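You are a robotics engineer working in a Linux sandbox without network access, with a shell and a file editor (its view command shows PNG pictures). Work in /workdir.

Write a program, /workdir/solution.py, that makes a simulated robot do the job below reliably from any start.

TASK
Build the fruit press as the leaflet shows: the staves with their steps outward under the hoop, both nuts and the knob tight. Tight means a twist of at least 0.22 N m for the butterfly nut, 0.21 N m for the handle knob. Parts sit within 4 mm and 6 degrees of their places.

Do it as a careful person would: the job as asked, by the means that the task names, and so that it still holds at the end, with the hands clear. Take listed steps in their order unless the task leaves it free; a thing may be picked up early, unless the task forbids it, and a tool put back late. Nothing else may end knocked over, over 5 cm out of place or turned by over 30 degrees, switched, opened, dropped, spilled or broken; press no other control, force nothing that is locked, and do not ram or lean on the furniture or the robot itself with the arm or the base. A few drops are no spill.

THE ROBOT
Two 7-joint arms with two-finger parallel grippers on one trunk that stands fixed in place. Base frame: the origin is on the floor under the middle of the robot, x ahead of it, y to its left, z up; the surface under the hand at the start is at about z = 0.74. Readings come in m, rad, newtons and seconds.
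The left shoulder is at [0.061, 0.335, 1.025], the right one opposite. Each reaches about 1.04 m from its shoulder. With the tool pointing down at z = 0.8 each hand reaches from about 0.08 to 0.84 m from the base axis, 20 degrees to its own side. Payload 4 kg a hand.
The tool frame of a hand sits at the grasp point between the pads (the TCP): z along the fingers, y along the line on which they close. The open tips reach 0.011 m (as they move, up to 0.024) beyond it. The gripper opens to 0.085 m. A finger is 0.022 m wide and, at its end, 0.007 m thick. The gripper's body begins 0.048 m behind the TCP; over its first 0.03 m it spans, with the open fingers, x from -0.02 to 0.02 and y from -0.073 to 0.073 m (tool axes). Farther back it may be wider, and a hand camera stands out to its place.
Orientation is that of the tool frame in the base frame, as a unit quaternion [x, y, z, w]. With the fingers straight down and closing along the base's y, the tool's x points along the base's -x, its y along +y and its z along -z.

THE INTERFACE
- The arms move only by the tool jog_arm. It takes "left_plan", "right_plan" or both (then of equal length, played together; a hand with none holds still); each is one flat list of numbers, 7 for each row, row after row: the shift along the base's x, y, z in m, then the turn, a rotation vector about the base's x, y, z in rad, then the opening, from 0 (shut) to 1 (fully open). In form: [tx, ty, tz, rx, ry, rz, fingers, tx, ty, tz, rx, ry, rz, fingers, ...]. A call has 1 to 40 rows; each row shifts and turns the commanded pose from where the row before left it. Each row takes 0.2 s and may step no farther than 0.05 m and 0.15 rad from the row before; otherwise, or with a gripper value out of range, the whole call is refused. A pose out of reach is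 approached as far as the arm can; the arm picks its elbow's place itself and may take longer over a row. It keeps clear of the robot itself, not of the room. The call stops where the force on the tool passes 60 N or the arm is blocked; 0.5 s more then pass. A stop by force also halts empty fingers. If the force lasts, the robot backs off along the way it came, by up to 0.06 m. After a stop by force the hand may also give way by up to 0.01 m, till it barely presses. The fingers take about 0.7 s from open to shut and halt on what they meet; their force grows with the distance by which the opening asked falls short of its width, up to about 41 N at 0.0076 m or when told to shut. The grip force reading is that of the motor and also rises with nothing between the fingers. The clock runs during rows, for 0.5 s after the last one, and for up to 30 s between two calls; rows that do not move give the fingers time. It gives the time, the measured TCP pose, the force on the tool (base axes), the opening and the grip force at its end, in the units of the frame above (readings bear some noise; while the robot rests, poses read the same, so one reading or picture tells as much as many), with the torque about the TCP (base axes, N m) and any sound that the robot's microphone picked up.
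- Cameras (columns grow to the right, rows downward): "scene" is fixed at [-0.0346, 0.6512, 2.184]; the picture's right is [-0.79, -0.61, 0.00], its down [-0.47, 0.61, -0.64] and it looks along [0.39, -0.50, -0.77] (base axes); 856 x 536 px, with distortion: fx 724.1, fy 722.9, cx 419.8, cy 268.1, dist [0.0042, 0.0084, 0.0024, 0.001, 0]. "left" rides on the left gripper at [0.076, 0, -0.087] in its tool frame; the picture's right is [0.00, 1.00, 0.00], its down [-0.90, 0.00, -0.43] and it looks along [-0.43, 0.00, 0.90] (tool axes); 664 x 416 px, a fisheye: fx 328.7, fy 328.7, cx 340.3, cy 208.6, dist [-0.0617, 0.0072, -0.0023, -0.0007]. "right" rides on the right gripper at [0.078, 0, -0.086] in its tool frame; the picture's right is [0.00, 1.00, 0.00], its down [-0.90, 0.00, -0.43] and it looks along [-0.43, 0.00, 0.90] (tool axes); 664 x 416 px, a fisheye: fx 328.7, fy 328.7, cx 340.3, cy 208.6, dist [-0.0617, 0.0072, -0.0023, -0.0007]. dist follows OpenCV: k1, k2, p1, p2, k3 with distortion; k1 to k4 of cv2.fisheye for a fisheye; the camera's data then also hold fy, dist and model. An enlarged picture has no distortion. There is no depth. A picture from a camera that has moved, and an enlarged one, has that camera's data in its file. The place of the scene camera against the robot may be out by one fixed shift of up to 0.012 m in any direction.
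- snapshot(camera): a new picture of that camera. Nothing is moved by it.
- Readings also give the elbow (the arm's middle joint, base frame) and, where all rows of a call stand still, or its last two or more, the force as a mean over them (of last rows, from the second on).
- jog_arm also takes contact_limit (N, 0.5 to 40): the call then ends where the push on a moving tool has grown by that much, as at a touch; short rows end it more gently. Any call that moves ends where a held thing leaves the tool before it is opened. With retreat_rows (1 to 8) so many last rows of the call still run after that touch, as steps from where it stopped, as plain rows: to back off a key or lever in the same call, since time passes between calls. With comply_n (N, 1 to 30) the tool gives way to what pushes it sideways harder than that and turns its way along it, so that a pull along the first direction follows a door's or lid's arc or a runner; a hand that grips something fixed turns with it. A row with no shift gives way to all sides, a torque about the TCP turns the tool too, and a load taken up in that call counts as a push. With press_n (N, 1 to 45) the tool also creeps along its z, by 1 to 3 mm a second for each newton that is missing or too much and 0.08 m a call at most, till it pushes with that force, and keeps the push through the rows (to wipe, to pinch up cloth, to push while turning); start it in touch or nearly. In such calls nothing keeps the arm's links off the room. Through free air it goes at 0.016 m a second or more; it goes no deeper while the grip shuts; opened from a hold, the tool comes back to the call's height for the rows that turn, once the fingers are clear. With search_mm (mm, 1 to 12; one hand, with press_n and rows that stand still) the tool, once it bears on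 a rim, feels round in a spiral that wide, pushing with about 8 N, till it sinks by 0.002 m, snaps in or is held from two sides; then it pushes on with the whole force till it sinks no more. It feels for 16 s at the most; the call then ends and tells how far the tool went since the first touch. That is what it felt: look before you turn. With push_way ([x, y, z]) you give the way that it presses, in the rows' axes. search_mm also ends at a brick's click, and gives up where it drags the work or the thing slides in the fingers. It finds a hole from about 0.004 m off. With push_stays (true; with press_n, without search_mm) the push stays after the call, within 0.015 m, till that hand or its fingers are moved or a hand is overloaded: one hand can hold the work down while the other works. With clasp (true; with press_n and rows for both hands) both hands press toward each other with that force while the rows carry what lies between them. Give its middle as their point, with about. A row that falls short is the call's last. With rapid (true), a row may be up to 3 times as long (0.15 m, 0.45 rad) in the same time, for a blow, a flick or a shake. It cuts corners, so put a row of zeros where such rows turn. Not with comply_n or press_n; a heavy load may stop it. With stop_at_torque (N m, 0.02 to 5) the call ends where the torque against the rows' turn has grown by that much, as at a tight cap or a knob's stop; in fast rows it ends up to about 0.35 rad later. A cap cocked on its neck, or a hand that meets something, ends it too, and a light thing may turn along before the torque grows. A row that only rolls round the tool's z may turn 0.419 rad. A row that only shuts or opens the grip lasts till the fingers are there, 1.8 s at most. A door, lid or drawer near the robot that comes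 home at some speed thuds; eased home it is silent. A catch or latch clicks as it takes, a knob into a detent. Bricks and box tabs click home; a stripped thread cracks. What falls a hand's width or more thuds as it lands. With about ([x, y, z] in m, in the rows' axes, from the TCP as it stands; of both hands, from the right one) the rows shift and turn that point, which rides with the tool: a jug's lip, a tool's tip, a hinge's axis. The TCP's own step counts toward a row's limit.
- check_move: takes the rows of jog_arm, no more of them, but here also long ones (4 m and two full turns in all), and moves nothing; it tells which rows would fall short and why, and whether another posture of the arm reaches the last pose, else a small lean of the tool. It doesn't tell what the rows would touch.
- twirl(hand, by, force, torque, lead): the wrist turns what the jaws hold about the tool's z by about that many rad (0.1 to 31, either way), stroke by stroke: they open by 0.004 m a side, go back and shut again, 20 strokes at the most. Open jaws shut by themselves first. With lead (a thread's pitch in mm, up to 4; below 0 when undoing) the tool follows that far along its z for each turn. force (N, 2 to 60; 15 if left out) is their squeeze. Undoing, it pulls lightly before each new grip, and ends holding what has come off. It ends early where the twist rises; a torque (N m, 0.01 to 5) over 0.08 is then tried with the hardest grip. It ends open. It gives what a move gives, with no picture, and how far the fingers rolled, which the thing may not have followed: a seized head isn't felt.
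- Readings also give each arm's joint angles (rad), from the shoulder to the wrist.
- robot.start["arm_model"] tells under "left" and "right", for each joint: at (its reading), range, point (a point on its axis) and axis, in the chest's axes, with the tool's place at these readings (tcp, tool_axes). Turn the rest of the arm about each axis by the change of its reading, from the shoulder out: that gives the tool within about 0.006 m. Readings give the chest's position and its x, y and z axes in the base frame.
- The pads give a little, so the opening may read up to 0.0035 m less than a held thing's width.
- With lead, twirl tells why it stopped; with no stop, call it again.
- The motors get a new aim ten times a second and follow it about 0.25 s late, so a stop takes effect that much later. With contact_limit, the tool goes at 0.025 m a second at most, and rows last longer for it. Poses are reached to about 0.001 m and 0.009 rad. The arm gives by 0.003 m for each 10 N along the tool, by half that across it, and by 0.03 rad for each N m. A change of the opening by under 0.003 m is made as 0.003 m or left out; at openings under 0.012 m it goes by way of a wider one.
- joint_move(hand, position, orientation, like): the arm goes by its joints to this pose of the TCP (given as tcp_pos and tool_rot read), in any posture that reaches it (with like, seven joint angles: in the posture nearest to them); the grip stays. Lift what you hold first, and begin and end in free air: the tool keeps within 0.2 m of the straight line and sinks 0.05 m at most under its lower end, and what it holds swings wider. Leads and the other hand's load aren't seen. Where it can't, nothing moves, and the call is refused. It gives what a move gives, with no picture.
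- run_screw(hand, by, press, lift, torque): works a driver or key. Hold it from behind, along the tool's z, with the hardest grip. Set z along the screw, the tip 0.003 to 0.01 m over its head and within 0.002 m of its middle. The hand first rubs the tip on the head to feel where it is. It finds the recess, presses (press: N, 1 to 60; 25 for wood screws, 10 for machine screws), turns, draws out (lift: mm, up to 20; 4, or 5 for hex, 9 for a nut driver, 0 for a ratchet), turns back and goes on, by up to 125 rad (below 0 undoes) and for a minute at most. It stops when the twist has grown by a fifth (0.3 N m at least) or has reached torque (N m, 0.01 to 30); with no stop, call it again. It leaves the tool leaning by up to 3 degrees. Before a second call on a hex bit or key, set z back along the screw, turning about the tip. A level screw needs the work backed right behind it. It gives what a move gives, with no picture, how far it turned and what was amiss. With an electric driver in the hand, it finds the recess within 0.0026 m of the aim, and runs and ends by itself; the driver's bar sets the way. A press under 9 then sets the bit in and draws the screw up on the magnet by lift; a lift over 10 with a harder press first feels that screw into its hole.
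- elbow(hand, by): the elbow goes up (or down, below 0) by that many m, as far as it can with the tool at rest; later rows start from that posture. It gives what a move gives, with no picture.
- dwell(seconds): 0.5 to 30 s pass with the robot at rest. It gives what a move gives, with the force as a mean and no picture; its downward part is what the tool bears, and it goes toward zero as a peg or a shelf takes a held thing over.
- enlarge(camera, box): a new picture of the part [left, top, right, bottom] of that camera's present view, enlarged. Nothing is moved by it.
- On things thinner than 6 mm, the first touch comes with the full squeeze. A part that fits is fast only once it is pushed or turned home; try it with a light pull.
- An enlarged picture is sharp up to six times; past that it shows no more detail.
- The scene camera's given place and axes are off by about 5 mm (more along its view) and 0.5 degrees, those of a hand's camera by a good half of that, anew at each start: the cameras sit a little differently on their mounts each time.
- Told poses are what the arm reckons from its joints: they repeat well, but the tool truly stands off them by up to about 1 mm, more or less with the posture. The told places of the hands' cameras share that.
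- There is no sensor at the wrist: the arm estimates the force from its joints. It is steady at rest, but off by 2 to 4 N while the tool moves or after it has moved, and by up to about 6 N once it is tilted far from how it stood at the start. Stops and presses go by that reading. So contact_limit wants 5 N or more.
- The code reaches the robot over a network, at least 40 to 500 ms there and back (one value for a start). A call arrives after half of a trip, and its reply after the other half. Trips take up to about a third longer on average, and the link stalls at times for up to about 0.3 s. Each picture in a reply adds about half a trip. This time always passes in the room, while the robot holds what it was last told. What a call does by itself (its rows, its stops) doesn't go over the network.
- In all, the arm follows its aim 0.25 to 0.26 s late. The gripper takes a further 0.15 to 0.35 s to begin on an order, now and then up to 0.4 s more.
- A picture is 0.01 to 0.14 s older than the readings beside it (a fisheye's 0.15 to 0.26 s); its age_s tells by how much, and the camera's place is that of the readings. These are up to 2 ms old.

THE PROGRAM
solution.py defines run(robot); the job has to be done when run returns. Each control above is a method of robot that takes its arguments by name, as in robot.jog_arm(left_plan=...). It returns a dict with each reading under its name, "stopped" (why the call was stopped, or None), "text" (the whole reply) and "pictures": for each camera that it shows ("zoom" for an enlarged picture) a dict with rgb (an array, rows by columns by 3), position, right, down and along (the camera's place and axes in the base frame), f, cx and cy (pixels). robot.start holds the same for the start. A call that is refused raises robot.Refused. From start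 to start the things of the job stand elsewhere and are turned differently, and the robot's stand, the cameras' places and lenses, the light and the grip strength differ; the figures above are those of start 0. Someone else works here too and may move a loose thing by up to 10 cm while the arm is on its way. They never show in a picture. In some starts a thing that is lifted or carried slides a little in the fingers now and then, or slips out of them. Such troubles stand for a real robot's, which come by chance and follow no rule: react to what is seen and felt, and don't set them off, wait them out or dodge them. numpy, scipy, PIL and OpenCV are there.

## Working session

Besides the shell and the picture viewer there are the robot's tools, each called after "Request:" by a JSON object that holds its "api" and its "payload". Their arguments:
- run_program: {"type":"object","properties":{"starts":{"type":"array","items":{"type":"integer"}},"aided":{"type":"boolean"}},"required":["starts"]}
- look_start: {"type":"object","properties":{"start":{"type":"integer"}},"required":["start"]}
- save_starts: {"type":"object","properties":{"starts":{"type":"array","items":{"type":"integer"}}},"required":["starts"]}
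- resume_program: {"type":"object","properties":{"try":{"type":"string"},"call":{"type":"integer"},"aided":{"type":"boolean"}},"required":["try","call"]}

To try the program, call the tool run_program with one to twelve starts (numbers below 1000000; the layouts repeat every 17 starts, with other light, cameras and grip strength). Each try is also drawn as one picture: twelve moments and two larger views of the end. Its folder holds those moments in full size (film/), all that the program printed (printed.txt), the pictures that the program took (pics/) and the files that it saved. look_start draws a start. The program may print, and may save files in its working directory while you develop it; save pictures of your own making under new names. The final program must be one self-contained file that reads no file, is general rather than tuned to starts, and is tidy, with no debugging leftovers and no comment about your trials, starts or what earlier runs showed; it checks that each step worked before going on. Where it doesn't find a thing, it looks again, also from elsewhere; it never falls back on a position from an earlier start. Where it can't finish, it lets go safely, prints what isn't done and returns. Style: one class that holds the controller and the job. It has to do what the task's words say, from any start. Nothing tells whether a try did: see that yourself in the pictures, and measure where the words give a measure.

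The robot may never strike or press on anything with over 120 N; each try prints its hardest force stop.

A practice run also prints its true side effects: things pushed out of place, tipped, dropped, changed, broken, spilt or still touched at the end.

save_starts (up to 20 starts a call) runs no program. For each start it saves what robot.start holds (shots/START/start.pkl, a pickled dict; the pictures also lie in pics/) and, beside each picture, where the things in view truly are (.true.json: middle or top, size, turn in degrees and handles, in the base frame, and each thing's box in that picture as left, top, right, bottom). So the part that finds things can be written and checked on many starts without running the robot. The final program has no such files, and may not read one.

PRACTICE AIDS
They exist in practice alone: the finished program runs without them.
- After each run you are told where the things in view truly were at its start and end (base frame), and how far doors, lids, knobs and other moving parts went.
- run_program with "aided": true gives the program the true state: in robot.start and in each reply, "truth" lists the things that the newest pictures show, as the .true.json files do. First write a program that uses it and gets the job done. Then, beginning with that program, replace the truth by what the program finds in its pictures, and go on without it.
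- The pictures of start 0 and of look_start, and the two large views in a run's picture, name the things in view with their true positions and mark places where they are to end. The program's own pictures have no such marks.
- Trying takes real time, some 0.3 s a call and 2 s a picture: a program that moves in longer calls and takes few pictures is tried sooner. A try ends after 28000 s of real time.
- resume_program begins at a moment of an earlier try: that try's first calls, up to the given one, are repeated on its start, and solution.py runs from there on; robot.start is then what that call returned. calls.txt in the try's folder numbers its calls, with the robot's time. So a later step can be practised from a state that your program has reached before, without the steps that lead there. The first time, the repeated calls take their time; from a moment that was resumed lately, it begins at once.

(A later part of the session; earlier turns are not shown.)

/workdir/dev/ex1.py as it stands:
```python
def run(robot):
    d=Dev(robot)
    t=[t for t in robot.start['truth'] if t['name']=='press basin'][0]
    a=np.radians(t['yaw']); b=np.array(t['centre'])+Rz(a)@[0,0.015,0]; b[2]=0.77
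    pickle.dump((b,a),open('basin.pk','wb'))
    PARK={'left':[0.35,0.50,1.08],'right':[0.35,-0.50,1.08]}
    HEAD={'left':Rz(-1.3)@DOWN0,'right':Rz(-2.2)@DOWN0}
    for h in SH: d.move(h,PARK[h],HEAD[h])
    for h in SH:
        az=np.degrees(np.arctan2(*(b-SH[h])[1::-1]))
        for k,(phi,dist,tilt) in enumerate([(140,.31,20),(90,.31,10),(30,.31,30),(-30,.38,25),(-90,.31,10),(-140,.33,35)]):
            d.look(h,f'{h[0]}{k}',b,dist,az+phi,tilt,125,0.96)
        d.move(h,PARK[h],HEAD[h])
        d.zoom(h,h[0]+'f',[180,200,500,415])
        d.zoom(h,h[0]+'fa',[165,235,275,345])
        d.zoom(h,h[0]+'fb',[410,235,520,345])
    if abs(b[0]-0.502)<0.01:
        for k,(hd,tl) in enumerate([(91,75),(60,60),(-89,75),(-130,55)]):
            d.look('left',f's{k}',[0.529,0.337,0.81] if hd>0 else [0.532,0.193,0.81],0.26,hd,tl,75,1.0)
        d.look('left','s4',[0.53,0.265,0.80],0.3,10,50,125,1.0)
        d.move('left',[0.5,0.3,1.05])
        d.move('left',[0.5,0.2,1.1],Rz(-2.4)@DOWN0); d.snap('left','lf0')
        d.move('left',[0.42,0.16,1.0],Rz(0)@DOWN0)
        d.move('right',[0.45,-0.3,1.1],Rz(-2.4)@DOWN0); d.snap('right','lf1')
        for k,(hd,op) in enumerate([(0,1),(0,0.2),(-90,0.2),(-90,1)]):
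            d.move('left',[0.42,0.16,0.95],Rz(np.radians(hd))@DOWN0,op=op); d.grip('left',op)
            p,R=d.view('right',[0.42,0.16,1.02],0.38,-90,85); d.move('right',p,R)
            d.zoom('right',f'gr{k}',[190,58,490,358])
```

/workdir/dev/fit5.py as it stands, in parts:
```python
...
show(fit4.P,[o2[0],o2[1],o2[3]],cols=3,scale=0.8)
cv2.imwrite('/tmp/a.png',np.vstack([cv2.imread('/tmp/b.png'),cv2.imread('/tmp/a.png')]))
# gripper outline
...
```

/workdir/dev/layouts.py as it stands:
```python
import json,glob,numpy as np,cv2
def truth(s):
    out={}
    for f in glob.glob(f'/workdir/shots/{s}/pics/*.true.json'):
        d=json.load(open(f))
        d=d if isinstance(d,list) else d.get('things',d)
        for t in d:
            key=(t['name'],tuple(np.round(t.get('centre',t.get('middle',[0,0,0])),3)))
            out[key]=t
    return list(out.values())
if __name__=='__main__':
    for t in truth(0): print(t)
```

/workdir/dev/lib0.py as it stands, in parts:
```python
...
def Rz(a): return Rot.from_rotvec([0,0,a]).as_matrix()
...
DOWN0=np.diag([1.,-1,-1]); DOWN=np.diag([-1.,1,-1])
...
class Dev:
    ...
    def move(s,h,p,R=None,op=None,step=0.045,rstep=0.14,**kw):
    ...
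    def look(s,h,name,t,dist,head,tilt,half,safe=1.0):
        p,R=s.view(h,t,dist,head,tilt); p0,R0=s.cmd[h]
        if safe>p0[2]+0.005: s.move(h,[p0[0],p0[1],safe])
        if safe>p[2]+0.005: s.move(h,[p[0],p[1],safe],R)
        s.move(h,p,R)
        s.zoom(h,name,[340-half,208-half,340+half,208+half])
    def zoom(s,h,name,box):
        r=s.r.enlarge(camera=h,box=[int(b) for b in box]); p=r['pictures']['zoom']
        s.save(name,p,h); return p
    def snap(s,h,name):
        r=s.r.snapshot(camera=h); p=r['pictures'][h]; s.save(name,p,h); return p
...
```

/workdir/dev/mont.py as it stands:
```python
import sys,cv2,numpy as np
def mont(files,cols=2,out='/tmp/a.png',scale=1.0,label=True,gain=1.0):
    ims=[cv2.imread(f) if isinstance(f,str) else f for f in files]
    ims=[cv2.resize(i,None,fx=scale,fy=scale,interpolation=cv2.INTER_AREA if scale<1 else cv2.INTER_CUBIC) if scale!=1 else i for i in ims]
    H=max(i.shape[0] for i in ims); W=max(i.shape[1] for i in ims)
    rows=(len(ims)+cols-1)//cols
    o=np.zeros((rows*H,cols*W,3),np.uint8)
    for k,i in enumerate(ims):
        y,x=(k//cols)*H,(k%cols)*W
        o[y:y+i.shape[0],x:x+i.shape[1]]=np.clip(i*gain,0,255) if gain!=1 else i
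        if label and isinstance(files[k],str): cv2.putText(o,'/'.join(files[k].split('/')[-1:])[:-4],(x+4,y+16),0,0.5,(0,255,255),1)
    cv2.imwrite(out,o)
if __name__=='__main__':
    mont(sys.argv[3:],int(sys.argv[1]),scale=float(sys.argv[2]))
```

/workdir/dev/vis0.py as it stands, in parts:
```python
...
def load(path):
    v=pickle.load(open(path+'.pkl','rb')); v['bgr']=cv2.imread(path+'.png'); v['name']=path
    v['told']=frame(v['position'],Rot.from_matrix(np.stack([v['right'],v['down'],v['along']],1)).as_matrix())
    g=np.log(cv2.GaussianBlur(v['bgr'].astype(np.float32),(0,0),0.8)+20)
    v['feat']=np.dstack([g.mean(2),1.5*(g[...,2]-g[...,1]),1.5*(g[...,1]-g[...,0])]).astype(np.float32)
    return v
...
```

```bash
cd /workdir && cat >> dev/layouts.py <<'EOF'
def draw(s,S=420):
    im=np.full((int(S*0.75),int(S*1.4),3),235,np.uint8)
    def P(x,y): return (int((0.62-y)*S),int((0.98-x)*S))
    def poly(c,yaw,pts,col):
        a=np.radians(yaw); R=np.array([[np.cos(a),-np.sin(a)],[np.sin(a),np.cos(a)]])
        cv2.polylines(im,[np.array([P(*(np.array(c[:2])+R@np.array(p))) for p in pts])],True,col,1,cv2.LINE_AA)
    rc=lambda a,b,y=0:[(-a,-b+y),(a,-b+y),(a,b+y),(-a,b+y)]
    ci=lambda r,x=0,y=0:[(x+r*np.cos(t),y+r*np.sin(t)) for t in np.linspace(0,6.283,30)]
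    for sh in(.335,-.335):
        for r,c in((.69,(200,200,160)),(.73,(160,200,200))): poly((.061,sh),0,[(r*np.cos(t),r*np.sin(t)) for t in np.linspace(0,6.283,120)],c)
    for t in truth(s):
        n,c,y=t['name'],t['centre'],t['yaw']
        if n=='press basin':
            poly(c,y,ci(.086,0,.0155),(0,0,200)); poly(c,y,ci(.007,.098,.0155),(0,0,0)); poly(c,y,ci(.007,-.098,.0155),(0,0,0)); poly(c,y,rc(.015,.015,-.086),(0,0,200))
        elif n=='stave': poly(c,y,rc(.014,.0055),(0,80,160))
        elif n=='hoop': poly(c,y,ci(.062),(200,0,200)); poly(c,y,rc(.006,.084),(200,0,200))
        elif n=='press beam': poly(c,y,rc(.112,.016),(0,140,200)); poly(c,y,ci(.046),(0,140,200))
        elif n=='press handle': poly(c,y,rc(.067,.008),(0,0,255))
        else: poly(c,y,rc(.019,.006),(255,0,0))
    cv2.putText(im,str(s),(5,20),0,.7,(0,0,0),2)
    for x in(.3,.5,.7): cv2.putText(im,str(x),(0,P(x,0)[1]),0,.4,(90,90,90),1)
    for y in(-.6,-.3,0,.3): cv2.putText(im,str(y),(P(0,y)[0]-8,im.shape[0]-4),0,.4,(90,90,90),1)
    return im
if __name__=='__main__':
    from mont import mont
    mont([draw(s,330) for s in range(17)],4,'/tmp/a.png')
EOF
cd dev && python3 layouts.py >/dev/null
```

```text
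(no output)
```

View /tmp/a.png

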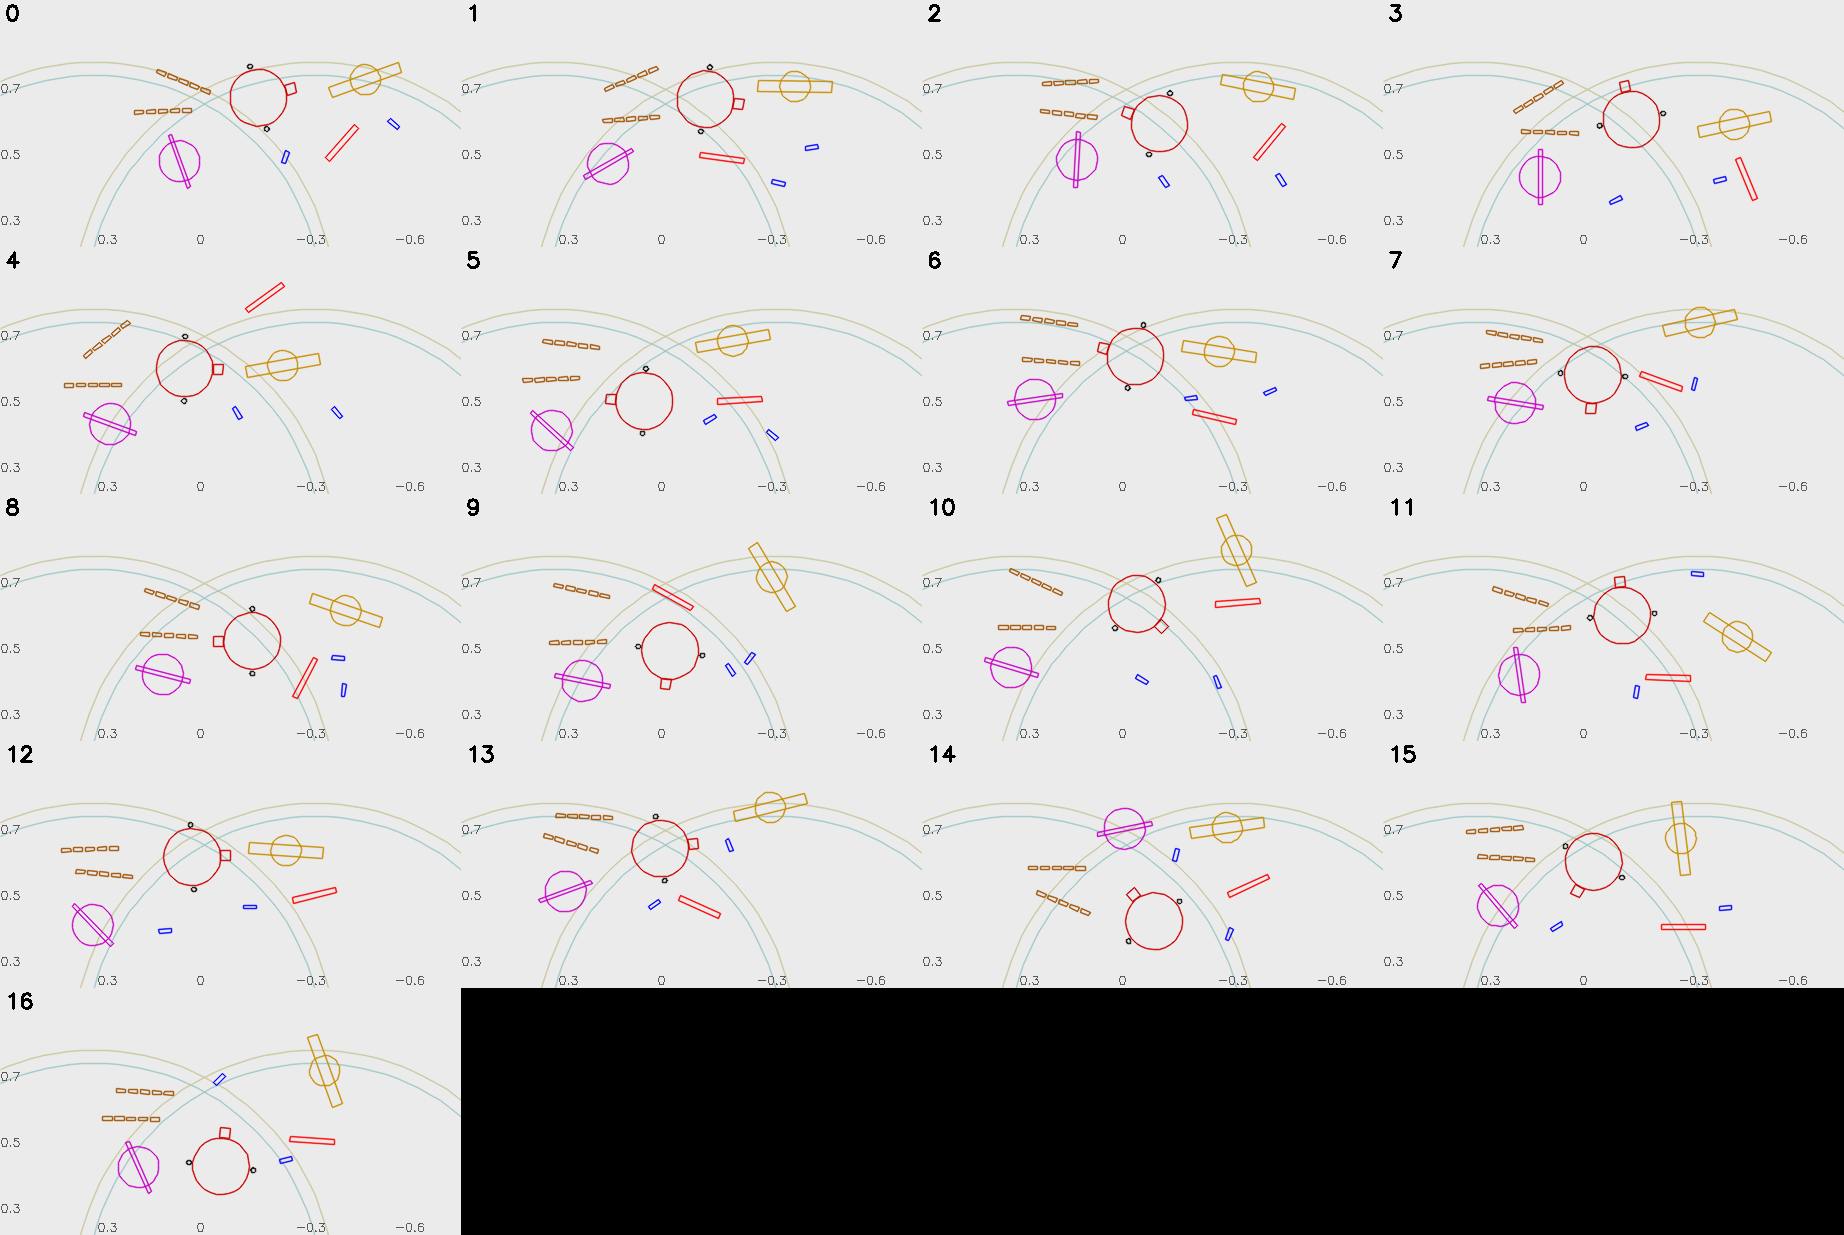

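```bash
cd /workdir && python3 dev/mont.py 3 0.9 runs/007_start9/lf0.png runs/007_start9/lf1.png runs/004_start12/raw.png shots/5/pics/000_right.png shots/11/pics/000_right.png shots/14/pics/000_left.png; ls runs/004_start12
```

```text
b0.pkl
b0.png
b1.pkl
b1.png
b2.pkl
b2.png
b3.pkl
b3.png
b4.pkl
b4.png
calls.txt
film
film.png
g0.pkl
g0.png
g1.pkl
g1.png
graw.pkl
graw.png
h0.pkl
h0.png
h1.pkl
h1.png
h2.pkl
h2.png
m0.pkl
m0.png
m1.pkl
m1.png
m2.pkl
m2.png
m3.pkl
m3.png
m4.pkl
m4.png
n0.pkl
n0.png
n1.pkl
n1.png
n2.pkl
n2.png
pics
printed.txt
r0.pkl
r0.png
r1.pkl
r1.png
r2.pkl
r2.png
r3.pkl
r3.png
r4.pkl
r4.png
r5.pkl
r5.png
r6.pkl
r6.png
raw.pkl
raw.png
solution.py
```

View /tmp/a.png

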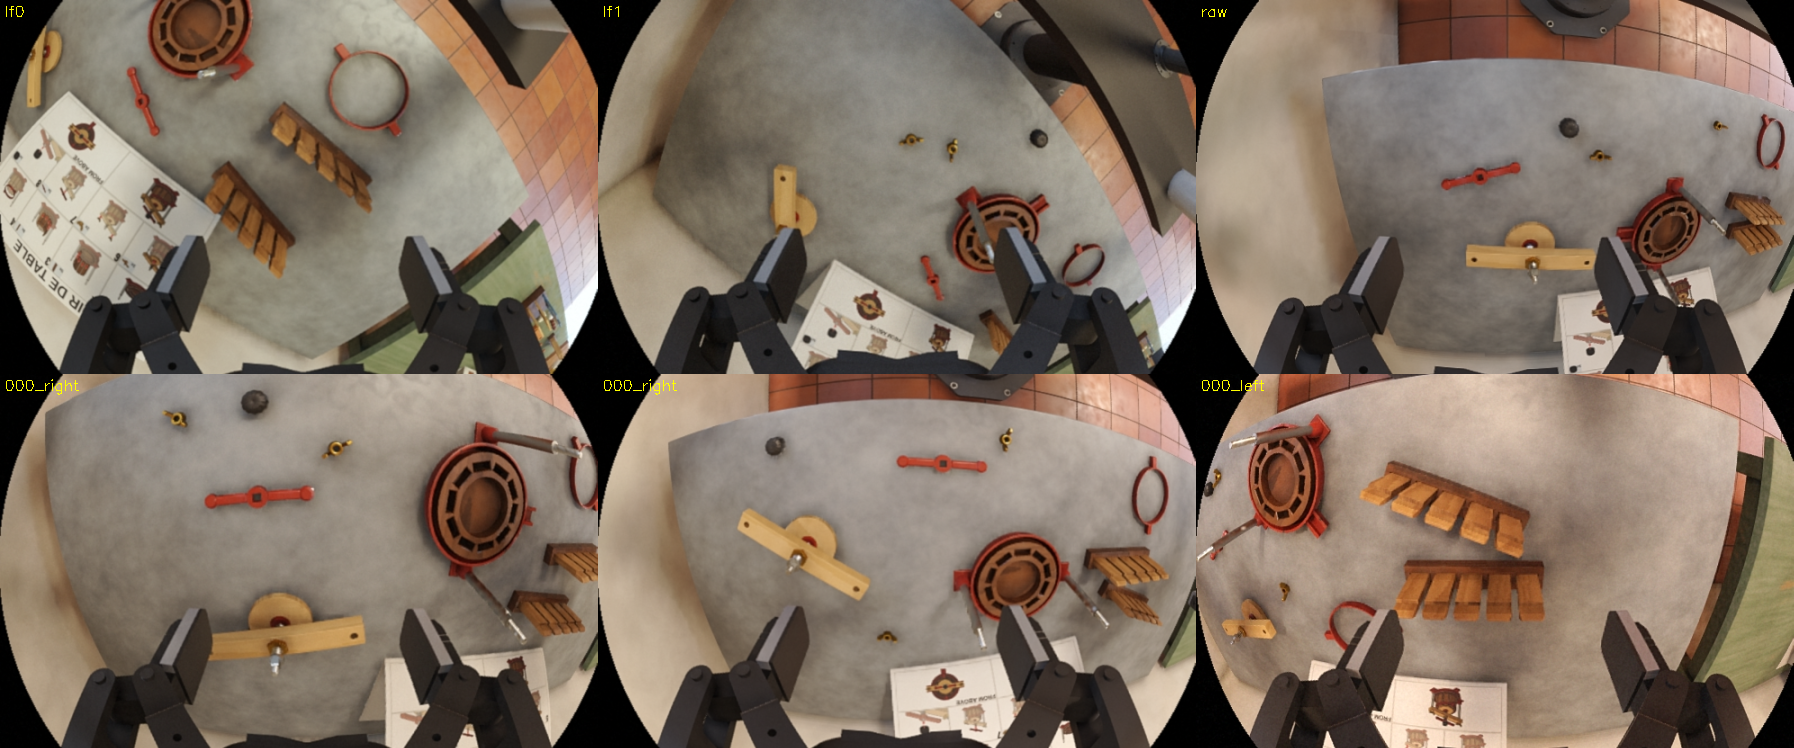

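```bash
cd /workdir && ls runs/007_start9 | grep -v -e png -e pkl; grep move runs/007_start9/log.txt | cut -c1-140 | head -30; python3 - <<'EOF'
import pickle,numpy as np,sys
sys.path.insert(0,'dev')
from layouts import truth
for s in range(17):
    d=pickle.load(open(f'shots/{s}/start.pkl','rb'))
    t=truth(s)
    print(s,d['chest position'],[x['foot_top_z'] for x in t if x['name']=='press basin'],d['left_tcp_pos'],d['right_tcp_pos'],d['left_joint angles'][6],d['right_joint angles'][6])
print(d.keys()); print(d['arm_model']['left'])
EOF
```

```text
basin.pk
calls.txt
film
log.txt
pics
printed.txt
solution.py
move left [0.35 0.5  1.08] err [-0.1  0.   0.2] [ 0. -3. -3.] phi -1.82 q7 1.805 elb 1.4452 t 5.0
move right [ 0.35 -0.5   1.08] err [ 0.2 -0.5  0.8] [2. 1. 1.] phi -1.68 q7 -1.651 elb 1.4451 t 19.1
move left [0.4961 0.0234 0.9681] err [-0.3 -0.4  0.4] [-5. -2. -2.] phi 2.43 q7 -2.529 elb 1.3589 t 27.2
move left [ 0.5059 -0.0115  0.9717] err [ 0.  -0.3  0.6] [ 3. -0. -1.] phi 1.71 q7 -1.908 elb 1.3457 t 30.5
move left [ 0.5752 -0.0244  0.9584] err [-0.2  0.2  0.5] [-2.  2. -2.] phi 0.45 q7 -0.635 elb 1.2639 t 34.1
move left [ 0.5353 -0.093   1.0274] err [-0.1 -0.   0.6] [-2.  6.  3.] phi -0.46 q7 0.267 elb 1.2731 t 37.8
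move left [ 0.5018 -0.0167  0.9717] err [-0.6  0.6  0.4] [0. 4. 3.] phi -1.71 q7 1.23 elb 1.2799 t 41.5
move left [ 0.4042 -0.0171  0.9678] err [-0.5 -0.2  0.7] [-2. -4. -1.] phi -2.23 q7 1.566 elb 1.339 t 45.0
move left [0.35 0.5  1.08] err [-0.6  1.   0.5] [-2.  1.  1.] phi -1.82 q7 1.253 elb 1.3991 t 50.5
move right [ 0.4657 -0.0114  0.9681] err [ 0.6 -0.7  0.7] [-4.  0. -5.] phi 2.43 q7 2.019 elb 1.328 t 65.7
move right [ 0.5019 -0.0114  0.9717] err [ 0.8 -1.2  0.3] [-1.  1. -6.] phi 1.72 q7 1.417 elb 1.3309 t 69.0
move right [0.5332 0.0517 0.9584] err [-0.  -0.1  0.5] [-2.  1. -6.] phi 0.45 q7 0.316 elb 1.2939 t 72.6
move right [ 0.5883 -0.0053  1.0274] err [ 0.1 -1.2  0.4] [-5.  4. -1.] phi -0.46 q7 -0.503 elb 1.3118 t 76.3
move right [ 0.5058 -0.0167  0.9717] err [ 0.  -1.3  1. ] [ 4.  0. -3.] phi -1.72 q7 -1.731 elb 1.3642 t 79.9
move right [ 0.4796 -0.1108  0.9678] err [ 0.2 -0.5  0.8] [ 7.  1. -5.] phi -2.22 q7 -2.047 elb 1.4138 t 83.4
move right [ 0.35 -0.5   1.08] err [-0.6 -1.3  0.2] [ 3. -1. -1.] phi -1.68 q7 -1.613 elb 1.445 t 87.5
move left [0.5266 0.4729 1.    ] err [-0.3 -0.3  0. ] [-1. -2.  2.] phi 0.91 q7 -1.1 elb 1.2922 t 96.5
move left [0.5266 0.4729 0.8793] err [-0.5 -0.2  0.5] [-4. -3.  1.] phi 0.91 q7 -0.974 elb 1.2391 t 98.2
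move left [0.5266 0.4729 1.    ] err [-0.3 -0.4  0.6] [-0. -3.  3.] phi 0.91 q7 -1.107 elb 1.2921 t 100.3
move left [0.5857 0.4351 1.    ] err [ 0.   0.1 -0.1] [-0.  0. -1.] phi 0.66 q7 -0.922 elb 1.242 t 102.8
move left [0.5857 0.4351 0.9122] err [-1.1  0.4  0.1] [-3.  1. -1.] phi 0.66 q7 -0.873 elb 1.223 t 104.3
move left [0.5857 0.4351 1.    ] err [-0.1  0.4  1. ] [ 1. -1.  1.] phi 0.66 q7 -0.923 elb 1.2429 t 105.9
move left [0.5344 0.0571 1.    ] err [-0.4  7.3  0.3] [-27. -35.  32.] phi -0.73 q7 1.126 elb 1.1951 t 113.5
move left [0.5344 0.0571 0.8793] err [ 0.1  0.4 -1. ] [-2.  2.  1.] phi -0.73 q7 1.03 elb 1.142 t 115.3
move left [0.5344 0.0571 1.    ] err [  0.    1.  -17.7] [-2.  2.  1.] phi -0.73 q7 1.145 elb 1.179 t 117.3
move left [0.4652 0.1133 1.    ] err [-0.2  0.5 -1.4] [-5. -5. -5.] phi -1.43 q7 1.538 elb 1.396 t 120.2
move left [0.4652 0.1133 0.9216] err [-0.3  0.4 -1.2] [-3. -4. -5.] phi -1.43 q7 1.489 elb 1.3711 t 121.7
move left [0.4652 0.1133 1.    ] err [-0.2  0.9 -0.2] [-6. -2. -6.] phi -1.43 q7 1.543 elb 1.3961 t 123.3
move left [0.6526 0.2866 1.    ] err [-20.7 -18.1   1.4] [ -43. -122. -267.] phi 0.21 q7 0.026 elb 1.2438 t 129.8
move left [0.6526 0.2866 0.946 ] err [-18.8 -16.   45.8] [ -40. -106. -221.] phi 0.21 q7 -0.052 elb 1.234 t 130.9
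0 [0.0, 0.0002, 1.0247] [[0.74, 0.918]] [0.5379, 0.0749, 1.0144] [0.4862, -0.396, 1.0426] 2.487 -2.649
1 [-0.0001, 0.0001, 1.0249] [[0.74, 0.918]] [0.5232, 0.1484, 1.0298] [0.5032, -0.3744, 1.0169] 2.475 -2.681
2 [-0.0002, -0.0, 1.025] [[0.74, 0.918]] [0.5, 0.2131, 1.0125] [0.4972, -0.2202, 1.0204] 2.328 2.459
3 [-0.0001, -0.0001, 1.0248] [[0.74, 0.918]] [0.4471, 0.108, 1.0618] [0.4698, -0.2743, 1.0263] 2.494 2.356
4 [0.0001, -0.0001, 1.0248] [[0.74, 0.918]] [0.4806, 0.2543, 1.0741] [0.453, -0.0814, 1.0688] 2.845 2.468
5 [0.0001, -0.0001, 1.025] [[0.74, 0.918]] [0.511, 0.3634, 1.0038] [0.5165, -0.1678, 0.9976] -2.705 2.47
6 [-0.0, 0.0001, 1.0248] [[0.74, 0.918]] [0.4954, 0.2237, 1.0375] [0.4335, -0.1528, 1.0765] 2.386 2.489
7 [0.0002, -0.0002, 1.0245] [[0.74, 0.918]] [0.3111, 0.5716, 1.0912] [0.5285, -0.2514, 1.0081] -2.368 2.473
8 [0.0, -0.0, 1.0246] [[0.74, 0.918]] [0.5369, 0.0857, 1.0214] [0.4851, -0.398, 1.0427] 2.45 -2.651
9 [0.0001, 0.0, 1.0248] [[0.74, 0.918]] [0.4998, 0.2134, 1.0307] [0.4357, -0.1472, 1.0543] 2.557 2.463
10 [-0.0001, -0.0, 1.0247] [[0.74, 0.918]] [0.4137, 0.201, 1.089] [0.5182, -0.1642, 1.0262] 2.651 2.506
11 [0.0001, 0.0001, 1.0248] [[0.74, 0.918]] [0.5224, 0.1477, 0.9935] [0.4529, -0.3013, 1.0874] 2.477 2.522
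12 [0.0, 0.0003, 1.0249] [[0.74, 0.918]] [0.473, 0.2675, 1.0318] [0.4384, -0.1374, 1.0597] 2.552 2.445
13 [0.0001, -0.0001, 1.0247] [[0.74, 0.918]] [0.4734, 0.2668, 1.019] [0.5086, -0.1911, 1.0346] 2.581 2.496
14 [-0.0, 0.0001, 1.0248] [[0.74, 0.918]] [0.4816, 0.2517, 1.0205] [0.438, -0.1397, 1.069] 2.791 2.48
15 [-0.0001, 0.0001, 1.0247] [[0.74, 0.918]] [0.4768, 0.2607, 1.0366] [0.444, -0.12, 1.0746] 2.838 2.477
16 [0.0002, 0.0001, 1.0248] [[0.74, 0.918]] [0.5119, 0.1818, 1.0206] [0.5111, -0.1857, 1.0433] 2.559 2.503
dict_keys(['stopped', 'text', 'time', 'left_tcp_pos', 'left_tool_rot', 'left_contact_force', 'left_moment', 'left_width', 'left_gripper_force', 'left_joint angles', 'left_elbow', 'right_tcp_pos', 'right_tool_rot', 'right_contact_force', 'right_moment', 'right_width', 'right_gripper_force', 'right_joint angles', 'right_elbow', 'chest position', 'chest axes', 'pictures', 'arm_model'])
{'at': [-0.09844, 0.5058, -0.67579, 1.38736, 0.31503, 1.35699, 2.55918], 'range': [[-3.05433, 3.05433], [-2.19911, 2.19911], [-3.05433, 3.05433], [0.03491, 2.53073], [-3.05433, 3.05433], [-2.04204, 2.04204], [-3.05433, 3.05433]], 'point': [[0.06, 0.33, -0.1284], [0.0595, 0.3353, 0.0], [0.1603, 0.3517, 0.184], [0.2587, 0.3564, 0.37], [0.4259, 0.2391, 0.3277], [0.5122, 0.182, 0.3053], [0.5121, 0.1818, 0.1378]], 'axis': [[0.0, 0.0, -1.0], [-0.0982, 0.9952, 0.0], [0.4821, 0.0476, 0.8748], [0.468, 0.8301, -0.3031], [0.8161, -0.5375, -0.2121], [0.55, 0.8352, -0.0003], [-0.0001, -0.0003, -1.0]], 'slides': [False, False, False, False, False, False, False], 'tcp': [0.5121, 0.1818, -0.0042], 'tool_axes': [[-1.0, -0.0001, 0.0001], [-0.0001, 1.0, -0.0003], [-0.0001, -0.0003, -1.0]]}
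```

```bash
cd /workdir && python3 dev/mont.py 4 0.7 runs/004_start12/{g0,g1,graw,n0,n1,m0,m2,h0}.png
```

```text
(no output)
```

View /tmp/a.png

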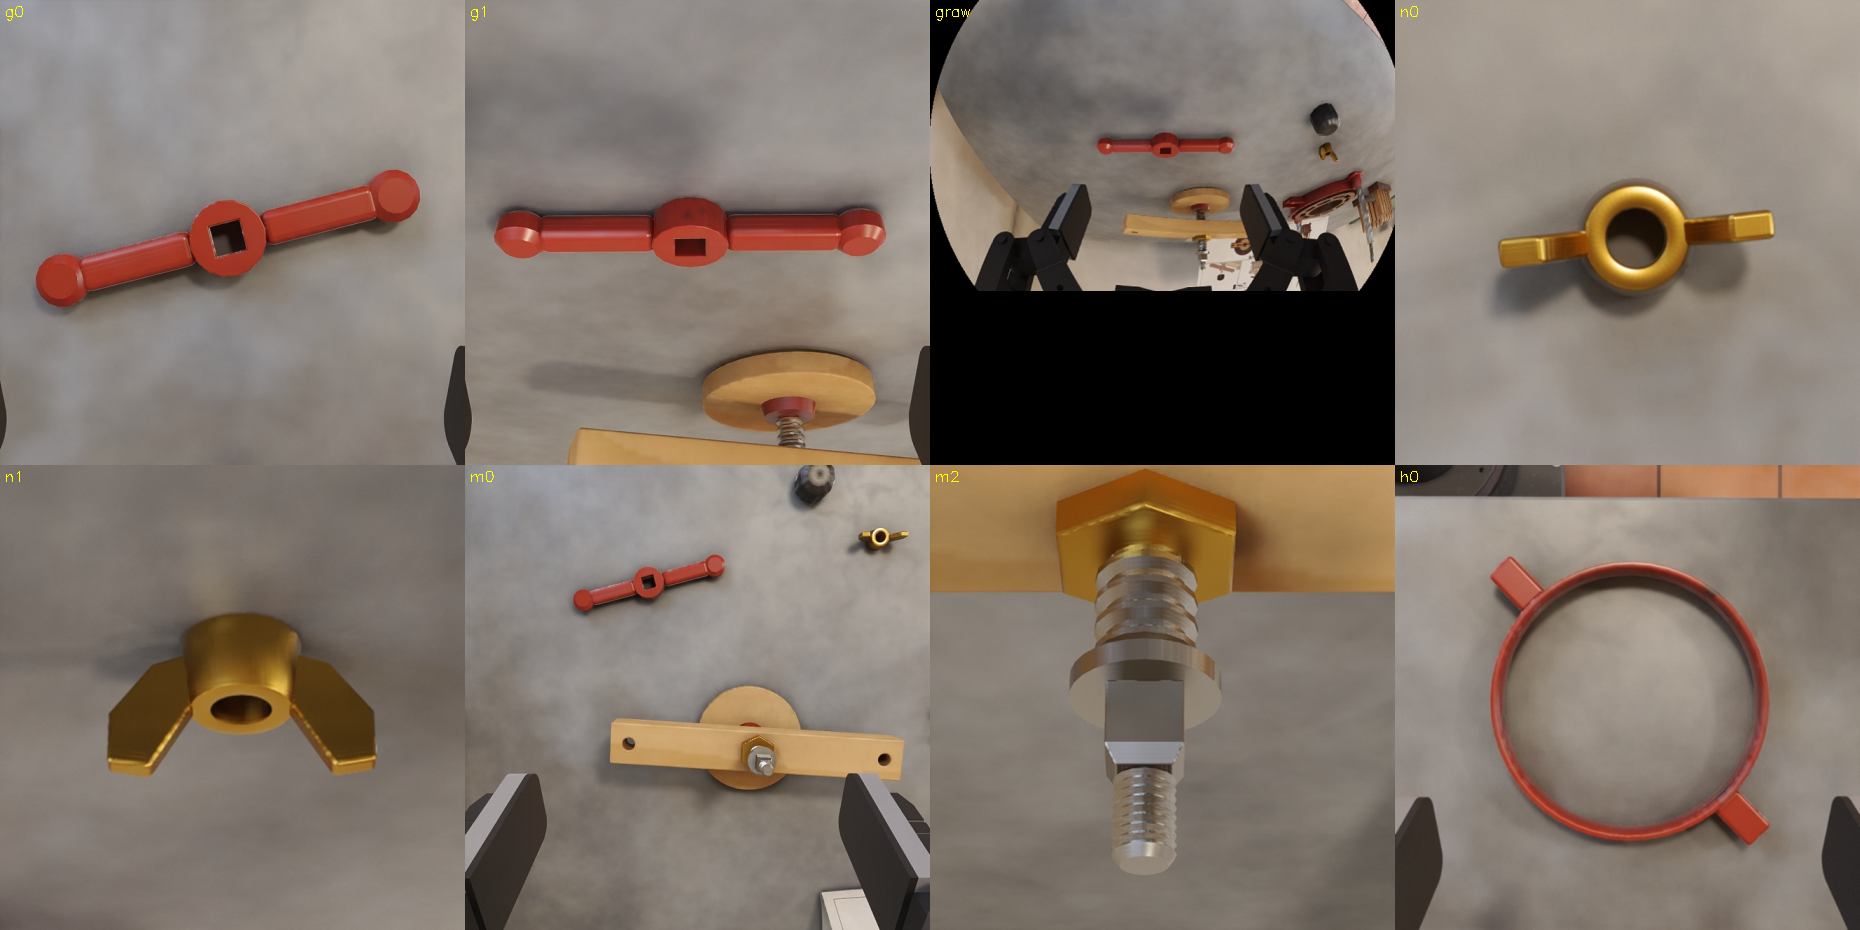

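```bash
cd /workdir && python3 dev/mont.py 2 0.9 runs/007_start9/{gr0,gr2}.png
```

```text
(no output)
```

View /tmp/a.png

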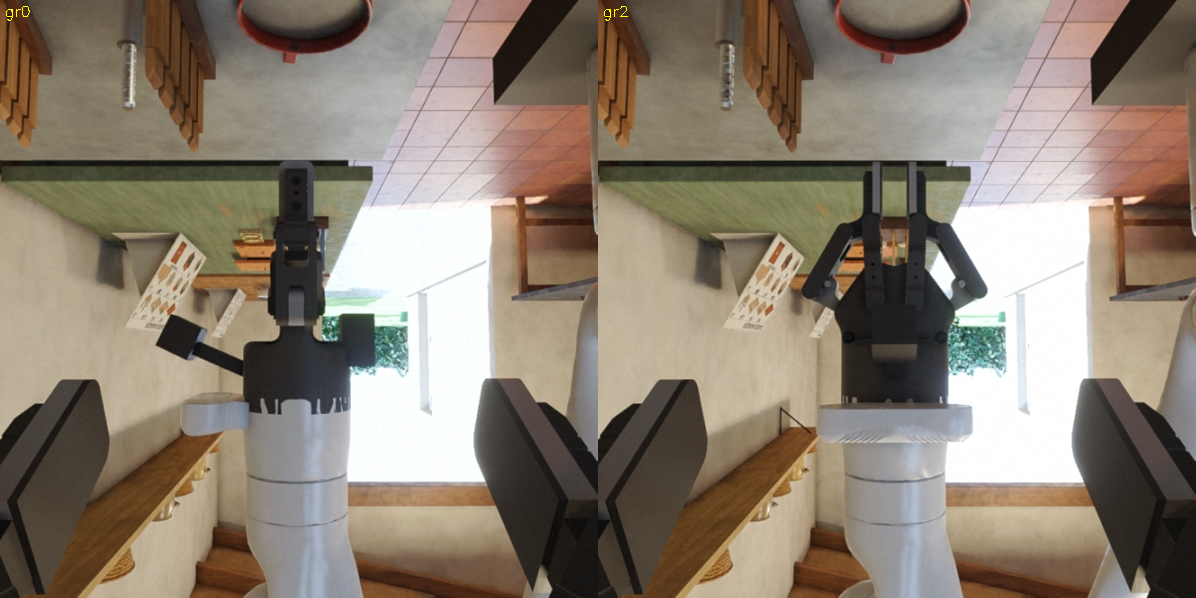

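```bash
mkdir -p /workdir/src && cd /workdir && cat > dev/ex2.py <<'EOF'
SURVEY={'left':[(0.45,0.47,1.08),(0.6,0.27,1.05),(0.48,0.05,1.08)],'right':[(0.45,-0.5,1.08),(0.6,-0.33,1.05),(0.48,-0.1,1.08)]}
def run(robot):
    d=Dev(robot)
    for h,sg in(('left',1),('right',-1)):
        d.move(h,SURVEY[h][0],Rz(sg*np.pi/2)@DOWN0)
    for h,sg in(('left',1),('right',-1)):
        R=Rz(sg*np.pi/2)@DOWN0
        for k,p in enumerate(SURVEY[h]):
            d.move(h,p,R); d.snap(h,f'{h[0]}{k}')
            if k==0: d.zoom(h,h[0]+'f',[180,150,500,415]); d.zoom(h,h[0]+'fa',[165,235,275,345]); d.zoom(h,h[0]+'fb',[410,235,520,345])
        d.move(h,SURVEY[h][0],R)
    if abs(robot.start['left_tcp_pos'][1]-0.2675)<0.002:
        h='right'
        for k,(hd,tl,ds) in enumerate([(-90,10,.17),(-90,50,.15),(0,45,.15),(-160,50,.15)]):
            d.look(h,f'k{k}',(0.42,-0.19,0.755),ds,hd,tl,55,safe=0.98)
        d.move(h,(0.42,-0.3,1.05),Rz(-np.pi/2)@DOWN0)
        d.move(h,(0.62,-0.3,1.0)); d.zoom(h,'c0',[100,0,516,416]); d.snap(h,'c1')
EOF
cat dev/lib0.py dev/ex2.py > solution.py
```

```text
(no output)
```

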